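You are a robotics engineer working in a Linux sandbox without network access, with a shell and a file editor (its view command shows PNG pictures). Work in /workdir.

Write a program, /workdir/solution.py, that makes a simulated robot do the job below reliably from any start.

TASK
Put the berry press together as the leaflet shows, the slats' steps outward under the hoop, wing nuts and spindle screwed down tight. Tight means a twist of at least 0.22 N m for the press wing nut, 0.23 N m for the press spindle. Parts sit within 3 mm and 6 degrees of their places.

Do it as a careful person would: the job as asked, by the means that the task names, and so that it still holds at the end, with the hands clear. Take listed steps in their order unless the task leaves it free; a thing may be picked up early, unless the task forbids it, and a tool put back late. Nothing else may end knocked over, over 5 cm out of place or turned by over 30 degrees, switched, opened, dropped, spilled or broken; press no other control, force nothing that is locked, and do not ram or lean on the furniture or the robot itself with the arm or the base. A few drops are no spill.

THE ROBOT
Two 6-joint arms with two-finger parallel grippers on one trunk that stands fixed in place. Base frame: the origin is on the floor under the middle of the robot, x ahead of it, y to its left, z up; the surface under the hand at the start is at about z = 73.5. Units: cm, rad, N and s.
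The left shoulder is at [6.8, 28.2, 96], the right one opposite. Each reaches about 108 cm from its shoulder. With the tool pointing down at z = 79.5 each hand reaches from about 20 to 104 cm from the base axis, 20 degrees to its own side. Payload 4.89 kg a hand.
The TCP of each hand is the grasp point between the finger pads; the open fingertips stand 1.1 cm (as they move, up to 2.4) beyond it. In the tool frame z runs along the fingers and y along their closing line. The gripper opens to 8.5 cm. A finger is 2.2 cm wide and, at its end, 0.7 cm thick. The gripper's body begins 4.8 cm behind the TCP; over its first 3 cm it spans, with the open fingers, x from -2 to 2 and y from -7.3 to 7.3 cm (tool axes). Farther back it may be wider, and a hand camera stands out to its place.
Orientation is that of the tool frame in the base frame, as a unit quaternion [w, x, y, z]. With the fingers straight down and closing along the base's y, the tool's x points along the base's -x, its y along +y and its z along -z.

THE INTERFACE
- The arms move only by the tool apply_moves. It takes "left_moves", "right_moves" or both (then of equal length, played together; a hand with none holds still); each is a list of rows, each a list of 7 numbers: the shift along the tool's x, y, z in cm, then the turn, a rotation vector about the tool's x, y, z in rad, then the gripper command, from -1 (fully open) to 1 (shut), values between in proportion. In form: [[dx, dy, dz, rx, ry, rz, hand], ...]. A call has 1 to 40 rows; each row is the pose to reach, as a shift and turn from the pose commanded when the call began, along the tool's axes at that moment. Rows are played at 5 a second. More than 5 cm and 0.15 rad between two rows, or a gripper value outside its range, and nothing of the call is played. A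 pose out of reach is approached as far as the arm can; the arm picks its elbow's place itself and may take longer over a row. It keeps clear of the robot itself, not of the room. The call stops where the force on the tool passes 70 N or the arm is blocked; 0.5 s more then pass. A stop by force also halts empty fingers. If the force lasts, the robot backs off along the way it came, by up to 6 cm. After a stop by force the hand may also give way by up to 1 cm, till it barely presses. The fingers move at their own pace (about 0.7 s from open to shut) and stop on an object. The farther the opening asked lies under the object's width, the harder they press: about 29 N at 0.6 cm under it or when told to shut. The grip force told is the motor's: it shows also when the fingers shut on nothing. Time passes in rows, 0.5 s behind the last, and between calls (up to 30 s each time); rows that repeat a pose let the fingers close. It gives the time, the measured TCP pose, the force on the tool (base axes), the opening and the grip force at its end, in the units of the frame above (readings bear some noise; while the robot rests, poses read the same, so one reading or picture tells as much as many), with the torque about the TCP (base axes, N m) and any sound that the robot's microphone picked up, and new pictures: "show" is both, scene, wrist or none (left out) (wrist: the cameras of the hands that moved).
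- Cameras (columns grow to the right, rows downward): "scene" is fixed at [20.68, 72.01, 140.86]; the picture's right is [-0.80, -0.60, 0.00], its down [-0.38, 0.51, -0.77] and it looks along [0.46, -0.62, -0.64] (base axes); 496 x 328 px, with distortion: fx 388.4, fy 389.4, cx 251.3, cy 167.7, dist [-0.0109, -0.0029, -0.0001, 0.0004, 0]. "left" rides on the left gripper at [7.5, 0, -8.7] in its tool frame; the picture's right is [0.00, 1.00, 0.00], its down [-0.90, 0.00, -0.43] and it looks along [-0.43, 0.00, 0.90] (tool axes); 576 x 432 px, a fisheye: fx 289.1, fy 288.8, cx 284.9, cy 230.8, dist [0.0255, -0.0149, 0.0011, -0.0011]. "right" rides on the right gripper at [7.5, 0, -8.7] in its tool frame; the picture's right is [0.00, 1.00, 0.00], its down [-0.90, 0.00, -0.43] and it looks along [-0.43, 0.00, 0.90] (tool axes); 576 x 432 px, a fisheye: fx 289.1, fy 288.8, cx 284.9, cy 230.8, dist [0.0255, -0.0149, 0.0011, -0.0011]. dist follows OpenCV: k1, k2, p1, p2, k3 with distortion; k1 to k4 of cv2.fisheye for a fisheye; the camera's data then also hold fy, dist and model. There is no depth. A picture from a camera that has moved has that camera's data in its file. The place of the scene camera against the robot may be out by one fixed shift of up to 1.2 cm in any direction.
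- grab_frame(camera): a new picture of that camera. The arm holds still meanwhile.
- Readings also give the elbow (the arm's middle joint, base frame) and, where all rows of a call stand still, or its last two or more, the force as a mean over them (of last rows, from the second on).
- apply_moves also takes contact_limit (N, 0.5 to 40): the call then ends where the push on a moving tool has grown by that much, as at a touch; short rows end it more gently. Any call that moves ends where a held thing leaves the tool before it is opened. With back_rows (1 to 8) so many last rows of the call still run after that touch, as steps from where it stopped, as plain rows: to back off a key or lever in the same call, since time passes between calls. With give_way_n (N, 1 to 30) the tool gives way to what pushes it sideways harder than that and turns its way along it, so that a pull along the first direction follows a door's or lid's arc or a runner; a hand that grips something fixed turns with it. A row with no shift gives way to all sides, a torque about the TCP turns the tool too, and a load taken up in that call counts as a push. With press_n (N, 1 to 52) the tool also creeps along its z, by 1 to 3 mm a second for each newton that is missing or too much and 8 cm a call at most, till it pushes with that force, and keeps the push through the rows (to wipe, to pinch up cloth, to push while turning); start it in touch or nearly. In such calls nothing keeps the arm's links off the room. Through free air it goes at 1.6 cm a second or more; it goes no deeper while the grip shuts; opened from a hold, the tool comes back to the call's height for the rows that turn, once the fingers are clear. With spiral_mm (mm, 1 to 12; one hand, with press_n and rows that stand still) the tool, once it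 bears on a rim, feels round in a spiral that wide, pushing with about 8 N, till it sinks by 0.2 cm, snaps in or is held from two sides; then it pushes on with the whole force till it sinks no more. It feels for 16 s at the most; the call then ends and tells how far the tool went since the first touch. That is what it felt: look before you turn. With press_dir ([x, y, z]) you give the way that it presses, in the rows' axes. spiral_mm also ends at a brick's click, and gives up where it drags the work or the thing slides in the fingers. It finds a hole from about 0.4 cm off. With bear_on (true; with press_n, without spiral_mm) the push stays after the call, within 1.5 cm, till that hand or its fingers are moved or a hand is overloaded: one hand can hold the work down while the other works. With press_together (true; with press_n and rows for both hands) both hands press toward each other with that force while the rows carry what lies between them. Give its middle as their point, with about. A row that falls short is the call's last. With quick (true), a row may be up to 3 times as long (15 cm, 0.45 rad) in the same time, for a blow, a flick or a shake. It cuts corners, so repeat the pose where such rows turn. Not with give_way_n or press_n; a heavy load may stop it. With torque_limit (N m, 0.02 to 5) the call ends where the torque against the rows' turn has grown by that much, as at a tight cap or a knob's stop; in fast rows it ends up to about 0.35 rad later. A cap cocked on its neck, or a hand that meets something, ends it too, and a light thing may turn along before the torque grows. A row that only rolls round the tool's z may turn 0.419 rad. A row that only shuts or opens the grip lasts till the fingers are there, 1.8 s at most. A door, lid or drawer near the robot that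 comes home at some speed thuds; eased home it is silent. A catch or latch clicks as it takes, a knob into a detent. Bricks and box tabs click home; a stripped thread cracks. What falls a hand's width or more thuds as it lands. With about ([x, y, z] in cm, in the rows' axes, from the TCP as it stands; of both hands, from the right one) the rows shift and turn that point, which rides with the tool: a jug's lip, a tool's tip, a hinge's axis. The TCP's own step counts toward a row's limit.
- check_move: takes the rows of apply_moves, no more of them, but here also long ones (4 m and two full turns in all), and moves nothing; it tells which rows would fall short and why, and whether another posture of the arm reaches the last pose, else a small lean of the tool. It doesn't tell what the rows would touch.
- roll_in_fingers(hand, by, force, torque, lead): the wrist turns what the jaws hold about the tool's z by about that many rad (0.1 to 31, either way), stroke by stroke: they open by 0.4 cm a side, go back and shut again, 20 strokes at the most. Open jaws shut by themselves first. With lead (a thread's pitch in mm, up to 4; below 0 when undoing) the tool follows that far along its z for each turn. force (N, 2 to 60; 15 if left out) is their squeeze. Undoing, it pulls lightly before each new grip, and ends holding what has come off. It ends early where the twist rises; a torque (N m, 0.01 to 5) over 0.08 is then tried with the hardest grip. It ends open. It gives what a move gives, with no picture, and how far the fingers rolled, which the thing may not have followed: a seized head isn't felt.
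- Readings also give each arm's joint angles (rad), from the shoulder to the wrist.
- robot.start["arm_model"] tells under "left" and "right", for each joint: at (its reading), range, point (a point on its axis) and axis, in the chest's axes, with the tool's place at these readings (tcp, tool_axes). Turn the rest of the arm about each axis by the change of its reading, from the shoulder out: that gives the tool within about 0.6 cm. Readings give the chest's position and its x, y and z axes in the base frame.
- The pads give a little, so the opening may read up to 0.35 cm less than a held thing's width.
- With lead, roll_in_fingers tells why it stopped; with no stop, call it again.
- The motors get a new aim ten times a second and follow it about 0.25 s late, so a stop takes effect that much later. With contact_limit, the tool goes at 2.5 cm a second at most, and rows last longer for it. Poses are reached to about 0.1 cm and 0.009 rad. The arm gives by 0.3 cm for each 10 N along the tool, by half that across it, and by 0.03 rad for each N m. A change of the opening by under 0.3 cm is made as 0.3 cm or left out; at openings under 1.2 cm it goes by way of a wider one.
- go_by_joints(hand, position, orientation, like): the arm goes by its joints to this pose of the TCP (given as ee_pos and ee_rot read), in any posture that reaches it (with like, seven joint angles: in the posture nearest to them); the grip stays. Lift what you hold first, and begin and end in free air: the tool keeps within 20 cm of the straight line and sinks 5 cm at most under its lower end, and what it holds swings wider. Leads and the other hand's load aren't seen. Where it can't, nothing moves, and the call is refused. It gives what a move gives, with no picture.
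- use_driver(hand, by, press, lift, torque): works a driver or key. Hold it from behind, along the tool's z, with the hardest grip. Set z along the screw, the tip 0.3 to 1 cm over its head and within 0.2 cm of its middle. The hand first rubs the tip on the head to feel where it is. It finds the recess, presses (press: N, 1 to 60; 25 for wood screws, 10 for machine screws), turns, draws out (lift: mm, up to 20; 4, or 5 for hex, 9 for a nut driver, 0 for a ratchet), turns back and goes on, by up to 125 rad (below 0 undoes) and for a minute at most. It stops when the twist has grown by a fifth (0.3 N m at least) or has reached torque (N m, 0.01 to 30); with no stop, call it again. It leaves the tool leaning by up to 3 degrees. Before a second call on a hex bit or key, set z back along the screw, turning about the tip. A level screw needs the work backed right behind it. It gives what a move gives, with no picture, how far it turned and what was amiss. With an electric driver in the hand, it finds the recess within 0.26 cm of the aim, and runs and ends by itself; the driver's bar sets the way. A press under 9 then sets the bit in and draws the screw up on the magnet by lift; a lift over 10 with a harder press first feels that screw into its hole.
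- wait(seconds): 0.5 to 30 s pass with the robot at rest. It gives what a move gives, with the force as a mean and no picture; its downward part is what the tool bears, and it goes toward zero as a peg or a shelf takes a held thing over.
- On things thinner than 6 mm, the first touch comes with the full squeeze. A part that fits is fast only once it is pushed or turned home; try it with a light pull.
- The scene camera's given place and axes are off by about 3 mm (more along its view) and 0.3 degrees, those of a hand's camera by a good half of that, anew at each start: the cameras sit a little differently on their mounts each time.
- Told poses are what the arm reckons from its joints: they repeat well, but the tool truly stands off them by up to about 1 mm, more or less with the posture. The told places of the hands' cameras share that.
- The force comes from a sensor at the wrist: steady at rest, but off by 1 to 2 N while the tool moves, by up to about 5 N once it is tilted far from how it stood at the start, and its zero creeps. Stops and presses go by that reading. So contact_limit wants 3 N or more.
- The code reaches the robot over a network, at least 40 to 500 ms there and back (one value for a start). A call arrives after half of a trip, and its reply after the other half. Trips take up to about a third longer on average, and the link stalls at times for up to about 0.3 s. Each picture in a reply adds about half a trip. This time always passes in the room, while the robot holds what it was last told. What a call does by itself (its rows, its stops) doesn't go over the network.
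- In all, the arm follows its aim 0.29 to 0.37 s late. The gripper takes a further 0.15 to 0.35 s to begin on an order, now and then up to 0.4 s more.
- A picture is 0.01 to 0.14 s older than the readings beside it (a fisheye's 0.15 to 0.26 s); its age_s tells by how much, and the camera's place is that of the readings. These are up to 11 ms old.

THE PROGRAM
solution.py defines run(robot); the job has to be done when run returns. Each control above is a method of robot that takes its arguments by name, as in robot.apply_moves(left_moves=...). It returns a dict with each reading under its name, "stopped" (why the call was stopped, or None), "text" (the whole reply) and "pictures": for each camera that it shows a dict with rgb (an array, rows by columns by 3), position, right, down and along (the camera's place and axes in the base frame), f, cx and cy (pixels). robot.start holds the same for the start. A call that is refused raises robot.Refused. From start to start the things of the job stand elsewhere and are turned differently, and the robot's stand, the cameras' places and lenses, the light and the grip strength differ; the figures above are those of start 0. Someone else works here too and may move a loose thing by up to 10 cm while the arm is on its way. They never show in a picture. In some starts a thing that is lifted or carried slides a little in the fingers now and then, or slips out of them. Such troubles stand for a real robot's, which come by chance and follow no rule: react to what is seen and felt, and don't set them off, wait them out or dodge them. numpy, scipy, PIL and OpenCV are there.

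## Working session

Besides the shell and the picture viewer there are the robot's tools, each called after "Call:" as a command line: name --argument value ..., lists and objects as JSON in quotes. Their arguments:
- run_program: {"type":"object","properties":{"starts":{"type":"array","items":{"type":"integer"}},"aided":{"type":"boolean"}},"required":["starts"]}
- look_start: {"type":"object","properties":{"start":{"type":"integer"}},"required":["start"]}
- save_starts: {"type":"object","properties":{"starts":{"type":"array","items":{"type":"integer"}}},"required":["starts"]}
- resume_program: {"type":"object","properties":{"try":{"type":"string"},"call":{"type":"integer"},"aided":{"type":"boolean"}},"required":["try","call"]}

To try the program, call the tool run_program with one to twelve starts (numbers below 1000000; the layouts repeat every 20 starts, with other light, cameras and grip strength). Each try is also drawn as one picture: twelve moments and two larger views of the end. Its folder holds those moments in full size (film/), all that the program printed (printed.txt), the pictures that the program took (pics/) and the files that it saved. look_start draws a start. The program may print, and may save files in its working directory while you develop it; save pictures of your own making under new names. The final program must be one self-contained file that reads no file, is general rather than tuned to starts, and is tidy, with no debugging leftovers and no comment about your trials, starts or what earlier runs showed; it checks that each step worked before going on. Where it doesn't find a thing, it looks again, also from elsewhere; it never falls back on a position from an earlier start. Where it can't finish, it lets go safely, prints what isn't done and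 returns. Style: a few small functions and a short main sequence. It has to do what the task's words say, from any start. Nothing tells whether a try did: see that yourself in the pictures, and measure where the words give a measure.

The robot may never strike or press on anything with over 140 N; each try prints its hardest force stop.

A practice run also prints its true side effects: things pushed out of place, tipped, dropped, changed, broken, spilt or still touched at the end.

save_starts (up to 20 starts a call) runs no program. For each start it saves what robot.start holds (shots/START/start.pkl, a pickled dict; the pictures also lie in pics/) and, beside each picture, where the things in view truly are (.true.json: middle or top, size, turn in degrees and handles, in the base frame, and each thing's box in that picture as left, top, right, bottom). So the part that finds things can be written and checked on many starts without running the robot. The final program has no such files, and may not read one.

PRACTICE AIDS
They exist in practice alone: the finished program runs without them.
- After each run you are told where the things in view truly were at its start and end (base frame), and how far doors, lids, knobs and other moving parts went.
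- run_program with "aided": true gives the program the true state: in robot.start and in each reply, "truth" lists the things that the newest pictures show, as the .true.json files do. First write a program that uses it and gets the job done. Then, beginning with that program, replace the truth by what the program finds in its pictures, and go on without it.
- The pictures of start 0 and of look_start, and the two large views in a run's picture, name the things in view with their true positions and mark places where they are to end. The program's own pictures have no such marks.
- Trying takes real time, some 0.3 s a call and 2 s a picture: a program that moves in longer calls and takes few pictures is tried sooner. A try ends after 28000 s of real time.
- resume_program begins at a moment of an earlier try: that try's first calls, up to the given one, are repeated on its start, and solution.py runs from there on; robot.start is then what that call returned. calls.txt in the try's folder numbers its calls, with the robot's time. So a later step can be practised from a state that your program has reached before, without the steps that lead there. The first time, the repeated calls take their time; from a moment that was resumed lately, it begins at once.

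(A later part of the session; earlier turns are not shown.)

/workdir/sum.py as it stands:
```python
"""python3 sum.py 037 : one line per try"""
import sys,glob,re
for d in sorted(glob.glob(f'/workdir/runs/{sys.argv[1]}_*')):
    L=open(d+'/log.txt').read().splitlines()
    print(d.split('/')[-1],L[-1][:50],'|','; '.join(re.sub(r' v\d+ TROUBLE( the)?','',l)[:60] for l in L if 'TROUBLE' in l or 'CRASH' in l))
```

Call:
run_program --starts '[10,11,12,15,16,17,18,20,21,22,23,26]'

```text
start 10: the program ran to its end; ended at 2437 s after 902 calls; force stops 0; side effects: none; picture: runs/037_start10/film.png
truly, at the start (base frame, cm): berry press base middle [71.7, 5.9, 82.5], turned -89.0 degrees; basket slat middle [72.2, 45.4, 78.6], turned -179.0 degrees; basket slat middle [72.3, 38.6, 78.6], turned -179.0 degrees; basket slat middle [72.4, 31.8, 78.6], turned -179.0 degrees; basket slat middle [72.5, 25.0, 78.6], turned -179.0 degrees; basket slat middle [79.7, 45.5, 78.6], turned -179.0 degrees; basket slat middle [79.8, 38.7, 78.6], turned -179.0 degrees; basket slat middle [79.9, 32.0, 78.6], turned -179.0 degrees; basket slat middle [80.0, 25.2, 78.6], turned -179.0 degrees; basket hoop middle [61.0, 35.0, 75.9], turned 99.0 degrees; pressing plunger middle [77.3, -13.2, 77.5], turned 54.0 degrees; press pillar middle [80.4, -25.9, 79.4], turned -89.0 degrees; press pillar middle [80.5, -32.9, 79.4], turned -89.0 degrees; press beam middle [57.1, -33.1, 76.2], turned 116.0 degrees; press wing nut middle [71.0, -26.8, 75.4], turned -66.0 degrees; press wing nut middle [62.4, -10.8, 75.4], turned -165.0 degrees
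truly, at the end (base frame, cm): berry press base middle [71.1, 6.3, 82.5], turned -99.0 degrees; basket slat middle [72.8, 10.8, 81.2], turned 80.0 degrees; basket slat middle [76.7, 5.5, 81.2], turned -9.0 degrees; basket slat middle [68.4, 3.5, 81.2], turned -143.0 degrees; basket slat middle [67.6, 6.9, 81.2], turned 171.0 degrees; basket slat middle [71.5, 1.6, 81.2], turned -99.0 degrees; basket slat middle [74.8, 2.4, 81.2], turned -54.0 degrees; basket slat middle [75.9, 8.9, 81.2], turned 36.0 degrees; basket slat middle [69.5, 9.9, 81.2], turned 126.0 degrees; basket hoop middle [72.2, 6.2, 84.6], turned 82.0 degrees; pressing plunger middle [72.0, 6.1, 81.5], turned 60.0 degrees; press pillar middle [70.8, -2.6, 82.0], turned -35.0 degrees; press pillar middle [73.5, 14.9, 82.0], turned -15.0 degrees; press beam middle [72.2, 6.1, 88.4], turned -98.0 degrees; press wing nut middle [70.8, -2.5, 90.0], turned 148.0 degrees; press wing nut middle [73.5, 14.9, 90.0], turned -50.0 degrees
Trouble: the plunger is not where it was
Trouble: the fingers missed the spindle
Trouble: the spindle slipped out of the fingers
Trouble: the fingers missed the spindle
Trouble: the right arm fell short of its goal
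Trouble: the left arm fell short of its goal
Trouble: the base was not found
Trouble: the base was not found
Trouble: the base was not found
Trouble: the base was not found
Trouble: the base was not found
Trouble: the base was not found
Trouble: the base was not found
Trouble: the base was not found
Trouble: the base was not found
Trouble: the base was not found
Not fitted: spindle.

start 11: the program ran to its end; ended at 1237 s after 567 calls; force stops 0; side effects: none; picture: runs/037_start11/film.png
truly, at the start (base frame, cm): berry press base middle [71.4, -3.5, 82.5], turned -90.0 degrees; basket slat middle [72.5, 36.0, 78.6], turned 180.0 degrees; basket slat middle [72.5, 29.2, 78.6], turned 180.0 degrees; basket slat middle [72.5, 22.4, 78.6], turned 180.0 degrees; basket slat middle [72.5, 15.6, 78.6], turned 180.0 degrees; basket slat middle [80.0, 36.0, 78.6], turned 180.0 degrees; basket slat middle [80.0, 29.2, 78.6], turned 180.0 degrees; basket slat middle [80.0, 22.4, 78.6], turned 180.0 degrees; basket slat middle [80.0, 15.6, 78.6], turned 180.0 degrees; basket hoop middle [60.0, 25.5, 75.9], turned 0.0 degrees; pressing plunger middle [78.0, -26.0, 77.5], turned -90.0 degrees; press pillar middle [79.5, -35.5, 79.4], turned -90.0 degrees; press pillar middle [79.5, -42.5, 79.4], turned -90.0 degrees; press beam middle [56.4, -28.8, 76.5], turned 59.0 degrees; press wing nut middle [75.2, -39.2, 75.4], turned 80.0 degrees; press wing nut middle [70.3, -31.8, 75.4], turned 171.0 degrees
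truly, at the end (base frame, cm): berry press base middle [71.5, -3.4, 82.5], turned -90.0 degrees; basket slat middle [72.6, 1.2, 81.2], turned 90.0 degrees; basket slat middle [77.2, -3.5, 81.2], turned 0.0 degrees; basket slat middle [69.3, -6.7, 81.3], turned -135.0 degrees; basket slat middle [67.9, -3.5, 81.2], turned 180.0 degrees; basket slat middle [72.5, -8.1, 81.2], turned -90.0 degrees; basket slat middle [75.9, -6.7, 81.2], turned -45.0 degrees; basket slat middle [75.8, -0.2, 81.2], turned 45.0 degrees; basket slat middle [69.3, -0.1, 81.2], turned 136.0 degrees; basket hoop middle [72.5, -3.5, 84.6], turned 91.0 degrees; pressing plunger middle [72.5, -3.2, 81.5], turned -59.0 degrees; press pillar middle [72.6, -12.3, 82.0], turned -31.0 degrees; press pillar middle [72.6, 5.3, 82.0], turned -89.0 degrees; press beam middle [72.6, -3.5, 88.4], turned 90.0 degrees; press wing nut middle [72.6, 5.4, 90.0], turned 168.0 degrees; press wing nut middle [72.6, -12.2, 90.0], turned -23.0 degrees
Trouble: the right arm fell short of its goal
The press is put together.

start 12: the program ran to its end; ended at 1228 s after 586 calls; force stops 0; side effects: none; picture: runs/037_start12/film.png
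truly, at the start (base frame, cm): berry press base middle [56.4, 1.5, 82.5], turned -90.0 degrees; basket slat middle [57.5, 41.0, 78.6], turned 180.0 degrees; basket slat middle [57.5, 34.2, 78.6], turned 180.0 degrees; basket slat middle [57.5, 27.4, 78.6], turned 180.0 degrees; basket slat middle [57.5, 20.6, 78.6], turned 180.0 degrees; basket slat middle [65.0, 41.0, 78.6], turned 180.0 degrees; basket slat middle [65.0, 34.2, 78.6], turned 180.0 degrees; basket slat middle [65.0, 27.4, 78.6], turned 180.0 degrees; basket slat middle [65.0, 20.6, 78.6], turned 180.0 degrees; basket hoop middle [45.2, 38.3, 75.6], turned -154.0 degrees; pressing plunger middle [63.0, -21.0, 77.5], turned -90.0 degrees; press pillar middle [64.5, -30.5, 79.4], turned -90.0 degrees; press pillar middle [64.5, -37.5, 79.4], turned -90.0 degrees; press beam middle [41.5, -27.5, 76.6], turned -90.0 degrees; press wing nut middle [47.8, -20.3, 75.4], turned 14.0 degrees; press wing nut middle [59.8, -35.2, 75.4], turned 142.0 degrees
truly, at the end (base frame, cm): berry press base middle [56.2, 1.5, 82.5], turned -90.0 degrees; basket slat middle [57.4, 6.2, 81.2], turned 91.0 degrees; basket slat middle [62.0, 1.5, 81.2], turned 0.0 degrees; basket slat middle [54.1, -1.8, 81.2], turned -133.0 degrees; basket slat middle [52.7, 1.5, 81.2], turned -180.0 degrees; basket slat middle [57.3, -3.1, 81.2], turned -90.0 degrees; basket slat middle [60.7, -1.7, 81.2], turned -45.0 degrees; basket slat middle [60.6, 4.8, 81.2], turned 46.0 degrees; basket slat middle [54.0, 4.7, 81.2], turned 135.0 degrees; basket hoop middle [57.3, 1.5, 84.6], turned -89.0 degrees; pressing plunger middle [57.1, 1.3, 81.5], turned -61.0 degrees; press pillar middle [57.4, -7.3, 82.0], turned -26.0 degrees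; press pillar middle [57.3, 10.3, 82.0], turned -23.0 degrees; press beam middle [57.4, 1.6, 88.4], turned -90.0 degrees; press wing nut middle [57.4, -7.3, 90.0], turned 166.0 degrees; press wing nut middle [57.3, 10.3, 90.0], turned -2.0 degrees
The press is put together.

start 15: the program ran to its end; ended at 2929 s after 1464 calls; force stops 0; side effects: berry spindle is still touched; picture: runs/037_start15/film.png
truly, at the start (base frame, cm): berry press base middle [57.6, 4.4, 82.5], turned -90.0 degrees; basket slat middle [58.8, 43.9, 78.6], turned 180.0 degrees; basket slat middle [58.8, 37.1, 78.6], turned 180.0 degrees; basket slat middle [58.8, 30.3, 78.6], turned 180.0 degrees; basket slat middle [58.7, 23.5, 78.6], turned 180.0 degrees; basket slat middle [66.3, 43.9, 78.6], turned 180.0 degrees; basket slat middle [66.3, 37.1, 78.6], turned 180.0 degrees; basket slat middle [66.3, 30.3, 78.6], turned 180.0 degrees; basket slat middle [66.2, 23.5, 78.6], turned 180.0 degrees; basket hoop middle [48.4, 33.1, 75.9], turned 165.0 degrees; pressing plunger middle [65.6, -15.3, 77.5], turned -173.0 degrees; press pillar middle [65.5, -27.6, 79.4], turned -90.0 degrees; press pillar middle [65.5, -34.6, 79.4], turned -90.0 degrees; press beam middle [42.5, -24.5, 76.6], turned -90.0 degrees; press wing nut middle [48.7, -22.3, 75.4], turned 75.0 degrees; press wing nut middle [60.1, -28.3, 75.4], turned 118.0 degrees
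truly, at the end (base frame, cm): berry press base middle [57.5, 4.4, 82.5], turned -91.0 degrees; basket slat middle [58.6, 9.0, 81.3], turned 88.0 degrees; basket slat middle [63.3, 4.3, 81.2], turned 0.0 degrees; basket slat middle [55.3, 1.1, 81.2], turned -136.0 degrees; basket slat middle [54.0, 4.4, 81.2], turned -179.0 degrees; basket slat middle [58.6, -0.3, 81.2], turned -91.0 degrees; basket slat middle [61.9, 1.1, 81.2], turned -45.0 degrees; basket slat middle [61.9, 7.6, 81.2], turned 45.0 degrees; basket slat middle [55.4, 7.7, 81.2], turned 135.0 degrees; basket hoop middle [58.7, 4.3, 84.6], turned 90.0 degrees; pressing plunger middle [58.5, 4.4, 81.5], turned -176.0 degrees; press pillar middle [58.6, -4.4, 82.0], turned -89.0 degrees; press pillar middle [58.8, 13.2, 82.0], turned -42.0 degrees; press beam middle [58.5, 4.5, 88.4], turned -91.0 degrees; press wing nut middle [58.5, -4.4, 90.0], turned -70.0 degrees; press wing nut middle [58.7, 13.2, 90.0], turned 0.0 degrees
Trouble: the fingers missed the spindle
Trouble: the spindle does not go into its place
Trouble: the spindle does not go into its place
Trouble: the spindle does not go into its place
Trouble: the spindle does not go into its place
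Trouble: the spindle does not go into its place
Trouble: the spindle does not go into its place
Trouble: the spindle does not go into its place
Trouble: the spindle does not go into its place
Trouble: the spindle does not go into its place
Trouble: the spindle does not go into its place
Trouble: the spindle does not go into its place
Trouble: the spindle does not go into its place
Trouble: the spindle does not go into its place
Trouble: the spindle does not go into its place
Trouble: the spindle does not go into its place
Trouble: the spindle does not go into its place
Not fitted: spindle.

start 16: the program ran to its end; ended at 1558 s after 689 calls; force stops 0; side effects: none; picture: runs/037_start16/film.png
truly, at the start (base frame, cm): berry press base middle [61.4, 6.5, 82.5], turned -90.0 degrees; basket slat middle [62.5, 46.0, 78.6], turned 180.0 degrees; basket slat middle [62.5, 39.2, 78.6], turned 180.0 degrees; basket slat middle [62.5, 32.4, 78.6], turned 180.0 degrees; basket slat middle [62.5, 25.6, 78.6], turned 180.0 degrees; basket slat middle [70.0, 46.0, 78.6], turned 180.0 degrees; basket slat middle [70.0, 39.2, 78.6], turned 180.0 degrees; basket slat middle [70.0, 32.4, 78.6], turned 180.0 degrees; basket slat middle [70.0, 25.6, 78.6], turned 180.0 degrees; basket hoop middle [50.1, 36.6, 75.9], turned 134.0 degrees; pressing plunger middle [70.5, -13.5, 77.5], turned 137.0 degrees; press pillar middle [69.5, -25.5, 79.4], turned -90.0 degrees; press pillar middle [69.5, -32.5, 79.4], turned -90.0 degrees; press beam middle [46.5, -22.5, 76.6], turned -90.0 degrees; press wing nut middle [57.9, -9.7, 75.4], turned 109.0 degrees; press wing nut middle [55.4, -25.6, 75.4], turned 28.0 degrees
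truly, at the end (base frame, cm): berry press base middle [61.2, 6.5, 82.5], turned -90.0 degrees; basket slat middle [62.3, 11.1, 81.2], turned 88.0 degrees; basket slat middle [66.9, 6.5, 81.2], turned 1.0 degrees; basket slat middle [59.0, 3.2, 81.2], turned -136.0 degrees; basket slat middle [59.1, 9.8, 81.2], turned 134.0 degrees; basket slat middle [62.3, 1.8, 81.2], turned -91.0 degrees; basket slat middle [65.6, 3.2, 81.2], turned -45.0 degrees; basket slat middle [65.6, 9.8, 81.2], turned 45.0 degrees; basket slat middle [57.6, 6.5, 81.2], turned 180.0 degrees; basket hoop middle [62.3, 6.5, 84.6], turned 90.0 degrees; pressing plunger middle [62.3, 6.5, 81.5], turned 140.0 degrees; press pillar middle [62.3, -2.3, 82.0], turned -81.0 degrees; press pillar middle [62.4, 15.3, 82.0], turned -24.0 degrees; press beam middle [62.2, 6.6, 88.4], turned -90.0 degrees; press wing nut middle [62.3, -2.3, 90.0], turned -63.0 degrees; press wing nut middle [62.3, 15.3, 90.0], turned 179.0 degrees
Trouble: the slat slipped out of the fingers
Trouble: the slat is not where it was
The press is put together.

start 17: the program ran to its end; ended at 2070 s after 529 calls; force stops 0; side effects: none; picture: runs/037_start17/film.png
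truly, at the start (base frame, cm): berry press base middle [61.4, -3.5, 82.5], turned -90.0 degrees; basket slat middle [62.5, 36.0, 78.6], turned 180.0 degrees; basket slat middle [62.5, 29.2, 78.6], turned 180.0 degrees; basket slat middle [62.5, 22.4, 78.6], turned 180.0 degrees; basket slat middle [62.5, 15.6, 78.6], turned 180.0 degrees; basket slat middle [70.0, 36.0, 78.6], turned 180.0 degrees; basket slat middle [70.0, 29.2, 78.6], turned 180.0 degrees; basket slat middle [70.0, 22.4, 78.6], turned 180.0 degrees; basket slat middle [70.0, 15.6, 78.6], turned 180.0 degrees; basket hoop middle [50.5, 28.2, 75.9], turned 27.0 degrees; pressing plunger middle [68.0, -26.0, 77.5], turned -90.0 degrees; press pillar middle [69.5, -35.5, 79.4], turned -90.0 degrees; press pillar middle [69.5, -42.5, 79.4], turned -90.0 degrees; press beam middle [46.5, -32.5, 76.6], turned -90.0 degrees; press wing nut middle [51.8, -19.6, 75.4], turned 172.0 degrees; press wing nut middle [53.3, -24.4, 75.4], turned -108.0 degrees
truly, at the end (base frame, cm): berry press base middle [61.4, -3.5, 82.5], turned -90.0 degrees; basket slat middle [62.5, 1.2, 81.2], turned 90.0 degrees; basket slat middle [73.2, 0.5, 76.3], turned 0.0 degrees; basket slat middle [67.2, -3.6, 81.2], turned 0.0 degrees; basket slat middle [59.2, -0.3, 81.2], turned 135.0 degrees; basket slat middle [62.5, -8.2, 81.2], turned -90.0 degrees; basket slat middle [59.2, -6.8, 81.2], turned -136.0 degrees; basket slat middle [65.8, -6.8, 81.2], turned -45.0 degrees; basket slat middle [65.8, -0.3, 81.2], turned 45.0 degrees; basket hoop middle [50.5, 28.2, 75.9], turned 27.0 degrees; pressing plunger middle [68.0, -26.0, 77.5], turned -90.0 degrees; press pillar middle [69.5, -35.5, 79.4], turned -90.0 degrees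; press pillar middle [69.5, -42.5, 79.4], turned -90.0 degrees; press beam middle [46.5, -32.5, 76.6], turned -90.0 degrees; press wing nut middle [51.8, -19.6, 75.4], turned 172.0 degrees; press wing nut middle [53.3, -24.4, 75.4], turned -108.0 degrees
Trouble: the slat does not go all the way down
Trouble: the slat slipped out of the fingers
Trouble: no hand gets at the slat
Trouble: no hand gets at the slat
Trouble: no hand gets at the slat
Trouble: no hand gets at the slat
Trouble: no hand gets at the slat
Trouble: no hand gets at the slat
Trouble: no hand gets at the slat
Trouble: no hand gets at the slat
Trouble: no hand gets at the slat
Trouble: no hand gets at the slat
Trouble: no hand gets at the slat
Trouble: no hand gets at the slat
Trouble: no hand gets at the slat
solution.py:1242: UserWarning: Gimbal lock detected. Setting third angle to zero since it is not possible to uniquely determine all angles.
  DBG('PLAN', part.name, plan[0], plan is direct, plan[1] and plan[1].side, *plan[4:])
Trouble: no hand gets at the slat
Not fitted: slat, hoop, plunger, pillar, pillar, beam, wing nut, wing nut, spindle.

start 18: the program ran to its end; ended at 1191 s after 562 calls; force stops 0; side effects: none; picture: runs/037_start18/film.png
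truly, at the start (base frame, cm): berry press base middle [72.0, 6.4, 82.5], turned -90.0 degrees; basket slat middle [73.2, 45.9, 78.6], turned 180.0 degrees; basket slat middle [73.2, 39.1, 78.6], turned 180.0 degrees; basket slat middle [73.2, 32.3, 78.6], turned 180.0 degrees; basket slat middle [73.2, 25.5, 78.6], turned 180.0 degrees; basket slat middle [80.7, 45.9, 78.6], turned 180.0 degrees; basket slat middle [80.7, 39.1, 78.6], turned 180.0 degrees; basket slat middle [80.7, 32.3, 78.6], turned 180.0 degrees; basket slat middle [80.7, 25.5, 78.6], turned 180.0 degrees; basket hoop middle [61.6, 37.9, 75.9], turned -119.0 degrees; pressing plunger middle [77.5, -11.9, 77.5], turned -77.0 degrees; press pillar middle [80.1, -25.6, 79.4], turned -90.0 degrees; press pillar middle [80.1, -32.6, 79.4], turned -90.0 degrees; press beam middle [57.1, -22.6, 76.6], turned -90.0 degrees; press wing nut middle [64.4, -10.9, 75.4], turned 34.0 degrees; press wing nut middle [74.6, -27.3, 75.4], turned 57.0 degrees
truly, at the end (base frame, cm): berry press base middle [71.7, 6.4, 82.5], turned -91.0 degrees; basket slat middle [72.9, 11.0, 81.2], turned 89.0 degrees; basket slat middle [77.5, 6.3, 81.2], turned 0.0 degrees; basket slat middle [69.5, 3.2, 81.2], turned -136.0 degrees; basket slat middle [68.2, 6.5, 81.2], turned 178.0 degrees; basket slat middle [72.8, 1.8, 81.2], turned -93.0 degrees; basket slat middle [76.1, 3.1, 81.2], turned -45.0 degrees; basket slat middle [76.1, 9.7, 81.2], turned 45.0 degrees; basket slat middle [69.6, 9.7, 81.2], turned 133.0 degrees; basket hoop middle [72.9, 6.4, 84.6], turned -91.0 degrees; pressing plunger middle [72.8, 6.2, 81.5], turned -63.0 degrees; press pillar middle [72.7, -2.4, 82.0], turned -33.0 degrees; press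 pillar middle [73.0, 15.1, 82.0], turned -19.0 degrees; press beam middle [72.8, 6.4, 88.4], turned -91.0 degrees; press wing nut middle [73.0, 15.2, 90.0], turned 131.0 degrees; press wing nut middle [72.7, -2.4, 90.0], turned 160.0 degrees
The press is put together.

start 20: the program ran to its end; ended at 4214 s after 1515 calls; force stops 0; side effects: none; picture: runs/037_start20/film.png
truly, at the start (base frame, cm): berry press base middle [66.4, 6.5, 82.5], turned -90.0 degrees; basket slat middle [67.5, 46.0, 78.6], turned 180.0 degrees; basket slat middle [67.5, 39.2, 78.6], turned 180.0 degrees; basket slat middle [67.5, 32.4, 78.6], turned 180.0 degrees; basket slat middle [67.5, 25.6, 78.6], turned 180.0 degrees; basket slat middle [75.0, 46.0, 78.6], turned 180.0 degrees; basket slat middle [75.0, 39.2, 78.6], turned 180.0 degrees; basket slat middle [75.0, 32.4, 78.6], turned 180.0 degrees; basket slat middle [75.0, 25.6, 78.6], turned 180.0 degrees; basket hoop middle [56.7, 39.2, 75.5], turned 78.0 degrees; pressing plunger middle [73.0, -16.0, 77.5], turned -90.0 degrees; press pillar middle [74.5, -25.5, 79.4], turned -90.0 degrees; press pillar middle [74.5, -32.5, 79.4], turned -90.0 degrees; press beam middle [51.5, -22.5, 76.6], turned -90.0 degrees; press wing nut middle [60.9, -26.4, 75.4], turned 33.0 degrees; press wing nut middle [57.4, -20.7, 75.4], turned -151.0 degrees
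truly, at the end (base frame, cm): berry press base middle [66.4, 6.5, 82.5], turned -90.0 degrees; basket slat middle [58.4, 19.9, 74.9], turned 154.0 degrees; basket slat middle [72.2, 6.5, 81.2], turned 0.0 degrees; basket slat middle [64.3, 3.2, 81.2], turned -135.0 degrees; basket slat middle [62.9, 6.5, 81.2], turned -179.0 degrees; basket slat middle [52.4, -1.3, 78.7], turned 45.0 degrees; basket slat middle [70.8, 3.1, 81.2], turned -45.0 degrees; basket slat middle [70.8, 9.8, 81.2], turned 45.0 degrees; basket slat middle [64.2, 9.8, 81.2], turned 135.0 degrees; basket hoop middle [57.4, 14.9, 77.0], turned 129.0 degrees; pressing plunger middle [73.0, -16.0, 77.5], turned -90.0 degrees; press pillar middle [74.5, -25.5, 79.4], turned -90.0 degrees; press pillar middle [74.5, -32.5, 79.4], turned -90.0 degrees; press beam middle [51.5, -22.5, 76.6], turned -90.0 degrees; press wing nut middle [60.9, -26.4, 75.4], turned 33.0 degrees; press wing nut middle [57.4, -20.7, 75.4], turned -151.0 degrees
Trouble: the hoop does not sit in its place
Trouble: the slat is not where it was
Trouble: the slat is not where it was
solution.py:1242: UserWarning: Gimbal lock detected. Setting third angle to zero since it is not possible to uniquely determine all angles.
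  DBG('PLAN', part.name, plan[0], plan is direct, plan[1] and plan[1].side, *plan[4:])
Trouble: the slat is not where it was
Trouble: no hand gets a good hold of the slat
Trouble: no hand gets a good hold of the slat
Trouble: no hand gets a good hold of the slat
Trouble: no hand gets a good hold of the slat
Trouble: no hand gets a good hold of the slat
Trouble: no hand gets a good hold of the slat
Trouble: no hand gets a good hold of the slat
Trouble: no hand gets a good hold of the slat
Trouble: no hand gets a good hold of the slat
Trouble: no hand gets a good hold of the slat
Trouble: no hand gets a good hold of the slat
Trouble: no hand gets a good hold of the slat
Not fitted: slat, slat, hoop, plunger, pillar, pillar, beam, wing nut, wing nut, spindle.

start 21: the program ran to its end; ended at 1671 s after 700 calls; force stops 0; side effects: none; picture: runs/037_start21/film.png
truly, at the start (base frame, cm): berry press base middle [66.4, 6.5, 82.5], turned -90.0 degrees; basket slat middle [67.5, 46.0, 78.6], turned 180.0 degrees; basket slat middle [67.5, 39.2, 78.6], turned 180.0 degrees; basket slat middle [67.5, 32.4, 78.6], turned 180.0 degrees; basket slat middle [67.5, 25.6, 78.6], turned 180.0 degrees; basket slat middle [75.0, 46.0, 78.6], turned 180.0 degrees; basket slat middle [75.0, 39.2, 78.6], turned 180.0 degrees; basket slat middle [75.0, 32.4, 78.6], turned 180.0 degrees; basket slat middle [75.0, 25.6, 78.6], turned 180.0 degrees; basket hoop middle [58.6, 35.7, 75.6], turned -14.0 degrees; pressing plunger middle [75.5, -11.5, 77.5], turned -16.0 degrees; press pillar middle [74.5, -25.5, 79.4], turned -90.0 degrees; press pillar middle [74.5, -32.5, 79.4], turned -90.0 degrees; press beam middle [49.1, -19.9, 76.5], turned 72.0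 degrees; press wing nut middle [66.4, -12.8, 75.4], turned 32.0 degrees; press wing nut middle [56.8, -17.5, 75.4], turned 95.0 degrees
truly, at the end (base frame, cm): berry press base middle [66.4, 6.4, 82.5], turned -90.0 degrees; basket slat middle [67.4, 11.1, 81.2], turned 90.0 degrees; basket slat middle [72.1, 6.4, 81.2], turned 0.0 degrees; basket slat middle [64.2, 3.2, 81.2], turned -134.0 degrees; basket slat middle [62.8, 6.5, 81.2], turned 180.0 degrees; basket slat middle [67.5, 1.8, 81.3], turned -91.0 degrees; basket slat middle [70.7, 3.1, 81.2], turned -45.0 degrees; basket slat middle [70.7, 9.7, 81.2], turned 45.0 degrees; basket slat middle [64.3, 9.7, 81.2], turned 135.0 degrees; basket hoop middle [67.5, 6.4, 84.6], turned -90.0 degrees; pressing plunger middle [67.4, 6.3, 81.5], turned 13.0 degrees; press pillar middle [67.5, -2.3, 82.0], turned -86.0 degrees; press pillar middle [67.5, 15.2, 82.0], turned -29.0 degrees; press beam middle [67.5, 6.3, 88.4], turned 90.0 degrees; press wing nut middle [67.4, -2.4, 90.0], turned 163.0 degrees; press wing nut middle [67.5, 15.2, 90.0], turned -51.0 degrees
Trouble: the hoop does not sit in its place
Trouble: the fingers missed the spindle
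The press is put together.

start 22: the program ran to its end; ended at 2546 s after 878 calls; force stops 0; side effects: none; picture: runs/037_start22/film.png
truly, at the start (base frame, cm): berry press base middle [61.9, 5.7, 82.5], turned -91.0 degrees; basket slat middle [63.4, 45.2, 78.6], turned 179.0 degrees; basket slat middle [63.4, 38.4, 78.6], turned 179.0 degrees; basket slat middle [63.3, 31.6, 78.6], turned 179.0 degrees; basket slat middle [63.2, 24.8, 78.6], turned 179.0 degrees; basket slat middle [70.9, 45.1, 78.6], turned 179.0 degrees; basket slat middle [70.9, 38.3, 78.6], turned 179.0 degrees; basket slat middle [70.8, 31.5, 78.6], turned 179.0 degrees; basket slat middle [70.7, 24.7, 78.6], turned 179.0 degrees; basket hoop middle [50.8, 34.8, 75.9], turned -1.0 degrees; pressing plunger middle [69.7, -14.7, 77.5], turned -71.0 degrees; press pillar middle [69.7, -26.4, 79.4], turned -91.0 degrees; press pillar middle [69.6, -33.4, 79.4], turned -91.0 degrees; press beam middle [47.0, -30.5, 76.4], turned -92.0 degrees; press wing nut middle [51.7, -22.8, 75.4], turned -84.0 degrees; press wing nut middle [53.6, -11.3, 75.4], turned -108.0 degrees
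truly, at the end (base frame, cm): berry press base middle [61.8, 5.6, 82.5], turned -91.0 degrees; basket slat middle [63.0, 10.3, 81.2], turned 90.0 degrees; basket slat middle [67.5, 5.5, 81.2], turned -1.0 degrees; basket slat middle [59.6, 2.3, 81.2], turned -135.0 degrees; basket slat middle [58.3, 5.7, 81.2], turned 179.0 degrees; basket slat middle [62.8, 1.0, 81.2], turned -93.0 degrees; basket slat middle [66.1, 2.2, 81.2], turned -44.0 degrees; basket slat middle [66.2, 8.8, 81.2], turned 44.0 degrees; basket slat middle [59.6, 8.9, 81.2], turned 134.0 degrees; basket hoop middle [62.9, 5.6, 84.6], turned -90.0 degrees; pressing plunger middle [62.9, 5.6, 81.5], turned -65.0 degrees; press pillar middle [62.8, -3.2, 82.0], turned -98.0 degrees; press pillar middle [63.0, 14.4, 82.0], turned -24.0 degrees; press beam middle [62.9, 5.7, 88.4], turned -91.0 degrees; press wing nut middle [63.1, 14.4, 90.0], turned 128.0 degrees; press wing nut middle [62.5, -1.6, 90.0], turned -132.0 degrees
Trouble: the slat does not go all the way down
Trouble: the fingers missed the wing nut
Trouble: no hand gets at the wing nut
Trouble: no hand gets at the wing nut
Trouble: no wing nut was found
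Trouble: no wing nut was found
Trouble: the wing nut is not where it was
Trouble: the wing nut is not where it was
Trouble: no wing nut was found
Trouble: no hand gets at the wing nut
Trouble: no hand gets at the wing nut
Trouble: no hand gets at the wing nut
Trouble: no hand gets at the wing nut
Trouble: no wing nut was found
Trouble: no hand gets at the wing nut
Trouble: no hand gets at the wing nut
Not fitted: wing nut, spindle.

start 23: the program ran to its end; ended at 2599 s after 846 calls; force stops 0; side effects: none; picture: runs/037_start23/film.png
truly, at the start (base frame, cm): berry press base middle [71.4, 6.5, 82.5], turned -90.0 degrees; basket slat middle [72.5, 46.0, 78.6], turned 180.0 degrees; basket slat middle [72.5, 39.2, 78.6], turned 180.0 degrees; basket slat middle [72.5, 32.4, 78.6], turned 180.0 degrees; basket slat middle [72.5, 25.6, 78.6], turned 180.0 degrees; basket slat middle [80.0, 46.0, 78.6], turned 180.0 degrees; basket slat middle [80.0, 39.2, 78.6], turned 180.0 degrees; basket slat middle [80.0, 32.4, 78.6], turned 180.0 degrees; basket slat middle [80.0, 25.6, 78.6], turned 180.0 degrees; basket hoop middle [61.0, 40.1, 75.7], turned 97.0 degrees; pressing plunger middle [78.0, -16.0, 77.5], turned -90.0 degrees; press pillar middle [79.5, -25.5, 79.4], turned -90.0 degrees; press pillar middle [79.5, -32.5, 79.4], turned -90.0 degrees; press beam middle [56.4, -31.2, 76.3], turned 80.0 degrees; press wing nut middle [62.1, -10.9, 75.4], turned -139.0 degrees; press wing nut middle [63.8, -20.1, 75.4], turned -143.0 degrees
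truly, at the end (base frame, cm): berry press base middle [71.4, 6.7, 82.5], turned -90.0 degrees; basket slat middle [72.4, 11.4, 81.2], turned 92.0 degrees; basket slat middle [69.2, 3.5, 81.2], turned -135.0 degrees; basket slat middle [77.1, 6.7, 81.2], turned -1.0 degrees; basket slat middle [69.1, 9.9, 81.2], turned 135.0 degrees; basket slat middle [72.5, 2.0, 81.2], turned -90.0 degrees; basket slat middle [67.8, 6.7, 81.2], turned -178.0 degrees; basket slat middle [75.7, 3.4, 81.2], turned -45.0 degrees; basket slat middle [75.8, 10.0, 81.2], turned 44.0 degrees; basket hoop middle [72.5, 6.7, 84.6], turned 90.0 degrees; pressing plunger middle [71.6, -10.8, 77.5], turned -90.0 degrees; press pillar middle [72.4, -2.1, 82.0], turned -99.0 degrees; press pillar middle [72.4, 15.5, 82.0], turned -21.0 degrees; press beam middle [72.4, 6.6, 88.4], turned 90.0 degrees; press wing nut middle [72.5, -2.1, 90.0], turned -17.0 degrees; press wing nut middle [72.4, 15.5, 90.0], turned -47.0 degrees
Trouble: the slat slipped out of the fingers
Trouble: the slat does not go all the way down
Trouble: no slat was found
Trouble: no slat was found
solution.py:1242: UserWarning: Gimbal lock detected. Setting third angle to zero since it is not possible to uniquely determine all angles.
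  DBG('PLAN', part.name, plan[0], plan is direct, plan[1] and plan[1].side, *plan[4:])
Trouble: the slat is not where it was
Trouble: no slat was found
Trouble: no hand gets at the slat
Trouble: the plunger is not where it was
Trouble: the right arm fell short of its goal
Trouble: the left arm fell short of its goal
The press is put together.

start 26: the program ran to its end; ended at 1323 s after 553 calls; force stops 0; side effects: berry spindle is still touched; picture: runs/037_start26/film.png
truly, at the start (base frame, cm): berry press base middle [56.9, 8.8, 82.5], turned -91.0 degrees; basket slat middle [58.7, 48.3, 78.6], turned 179.0 degrees; basket slat middle [58.6, 41.5, 78.6], turned 179.0 degrees; basket slat middle [58.5, 34.7, 78.6], turned 179.0 degrees; basket slat middle [58.4, 27.9, 78.6], turned 179.0 degrees; basket slat middle [66.2, 48.2, 78.6], turned 179.0 degrees; basket slat middle [66.1, 41.4, 78.6], turned 179.0 degrees; basket slat middle [66.0, 34.6, 78.6], turned 179.0 degrees; basket slat middle [65.9, 27.8, 78.6], turned 179.0 degrees; basket hoop middle [48.6, 34.3, 75.6], turned -19.0 degrees; pressing plunger middle [61.8, -9.2, 77.5], turned 160.0 degrees; press pillar middle [64.5, -23.3, 79.4], turned -91.0 degrees; press pillar middle [64.4, -30.3, 79.4], turned -91.0 degrees; press beam middle [41.6, -19.9, 76.6], turned -91.0 degrees; press wing nut middle [55.1, -23.5, 75.4], turned -121.0 degrees; press wing nut middle [47.8, -21.2, 75.4], turned 102.0 degrees
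truly, at the end (base frame, cm): berry press base middle [57.0, 8.8, 82.5], turned -91.0 degrees; basket slat middle [58.1, 13.5, 81.2], turned 89.0 degrees; basket slat middle [62.7, 8.7, 81.2], turned -1.0 degrees; basket slat middle [54.8, 5.5, 81.3], turned -134.0 degrees; basket slat middle [53.4, 8.9, 81.2], turned 179.0 degrees; basket slat middle [61.3, 5.5, 81.2], turned -47.0 degrees; basket slat middle [61.4, 12.1, 81.2], turned 45.0 degrees; basket slat middle [54.8, 12.1, 81.2], turned 135.0 degrees; basket hoop middle [58.0, 8.8, 84.6], turned -91.0 degrees; pressing plunger middle [58.1, 8.8, 81.5], turned 158.0 degrees; press pillar middle [58.0, 0.0, 82.0], turned -78.0 degrees; press pillar middle [58.3, 17.6, 82.0], turned -53.0 degrees; press beam middle [58.1, 8.9, 88.4], turned -91.0 degrees; press wing nut middle [58.2, 17.6, 90.0], turned -48.0 degrees; press spindle middle [58.1, 8.8, 96.2], turned 180.0 degrees; berry press board middle [53.6, 8.9, 75.2], turned -91.0 degrees
Trouble: the left arm fell short of its goal
Trouble: the base is not where it was
Trouble: the base is not where it was
Trouble: the base is not where it was
Trouble: the base is not where it was
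Trouble: the base is not where it was
Trouble: the base is not where it was
Trouble: the base is not where it was
Trouble: the base is not where it was
Trouble: the base is not where it was
Trouble: the base is not where it was
Trouble: the base is not where it was
Trouble: the base is not where it was
Trouble: the base is not where it was
Trouble: the base is not where it was
Trouble: the base is not where it was
Trouble: the base is not where it was
Not fitted: spindle.
```

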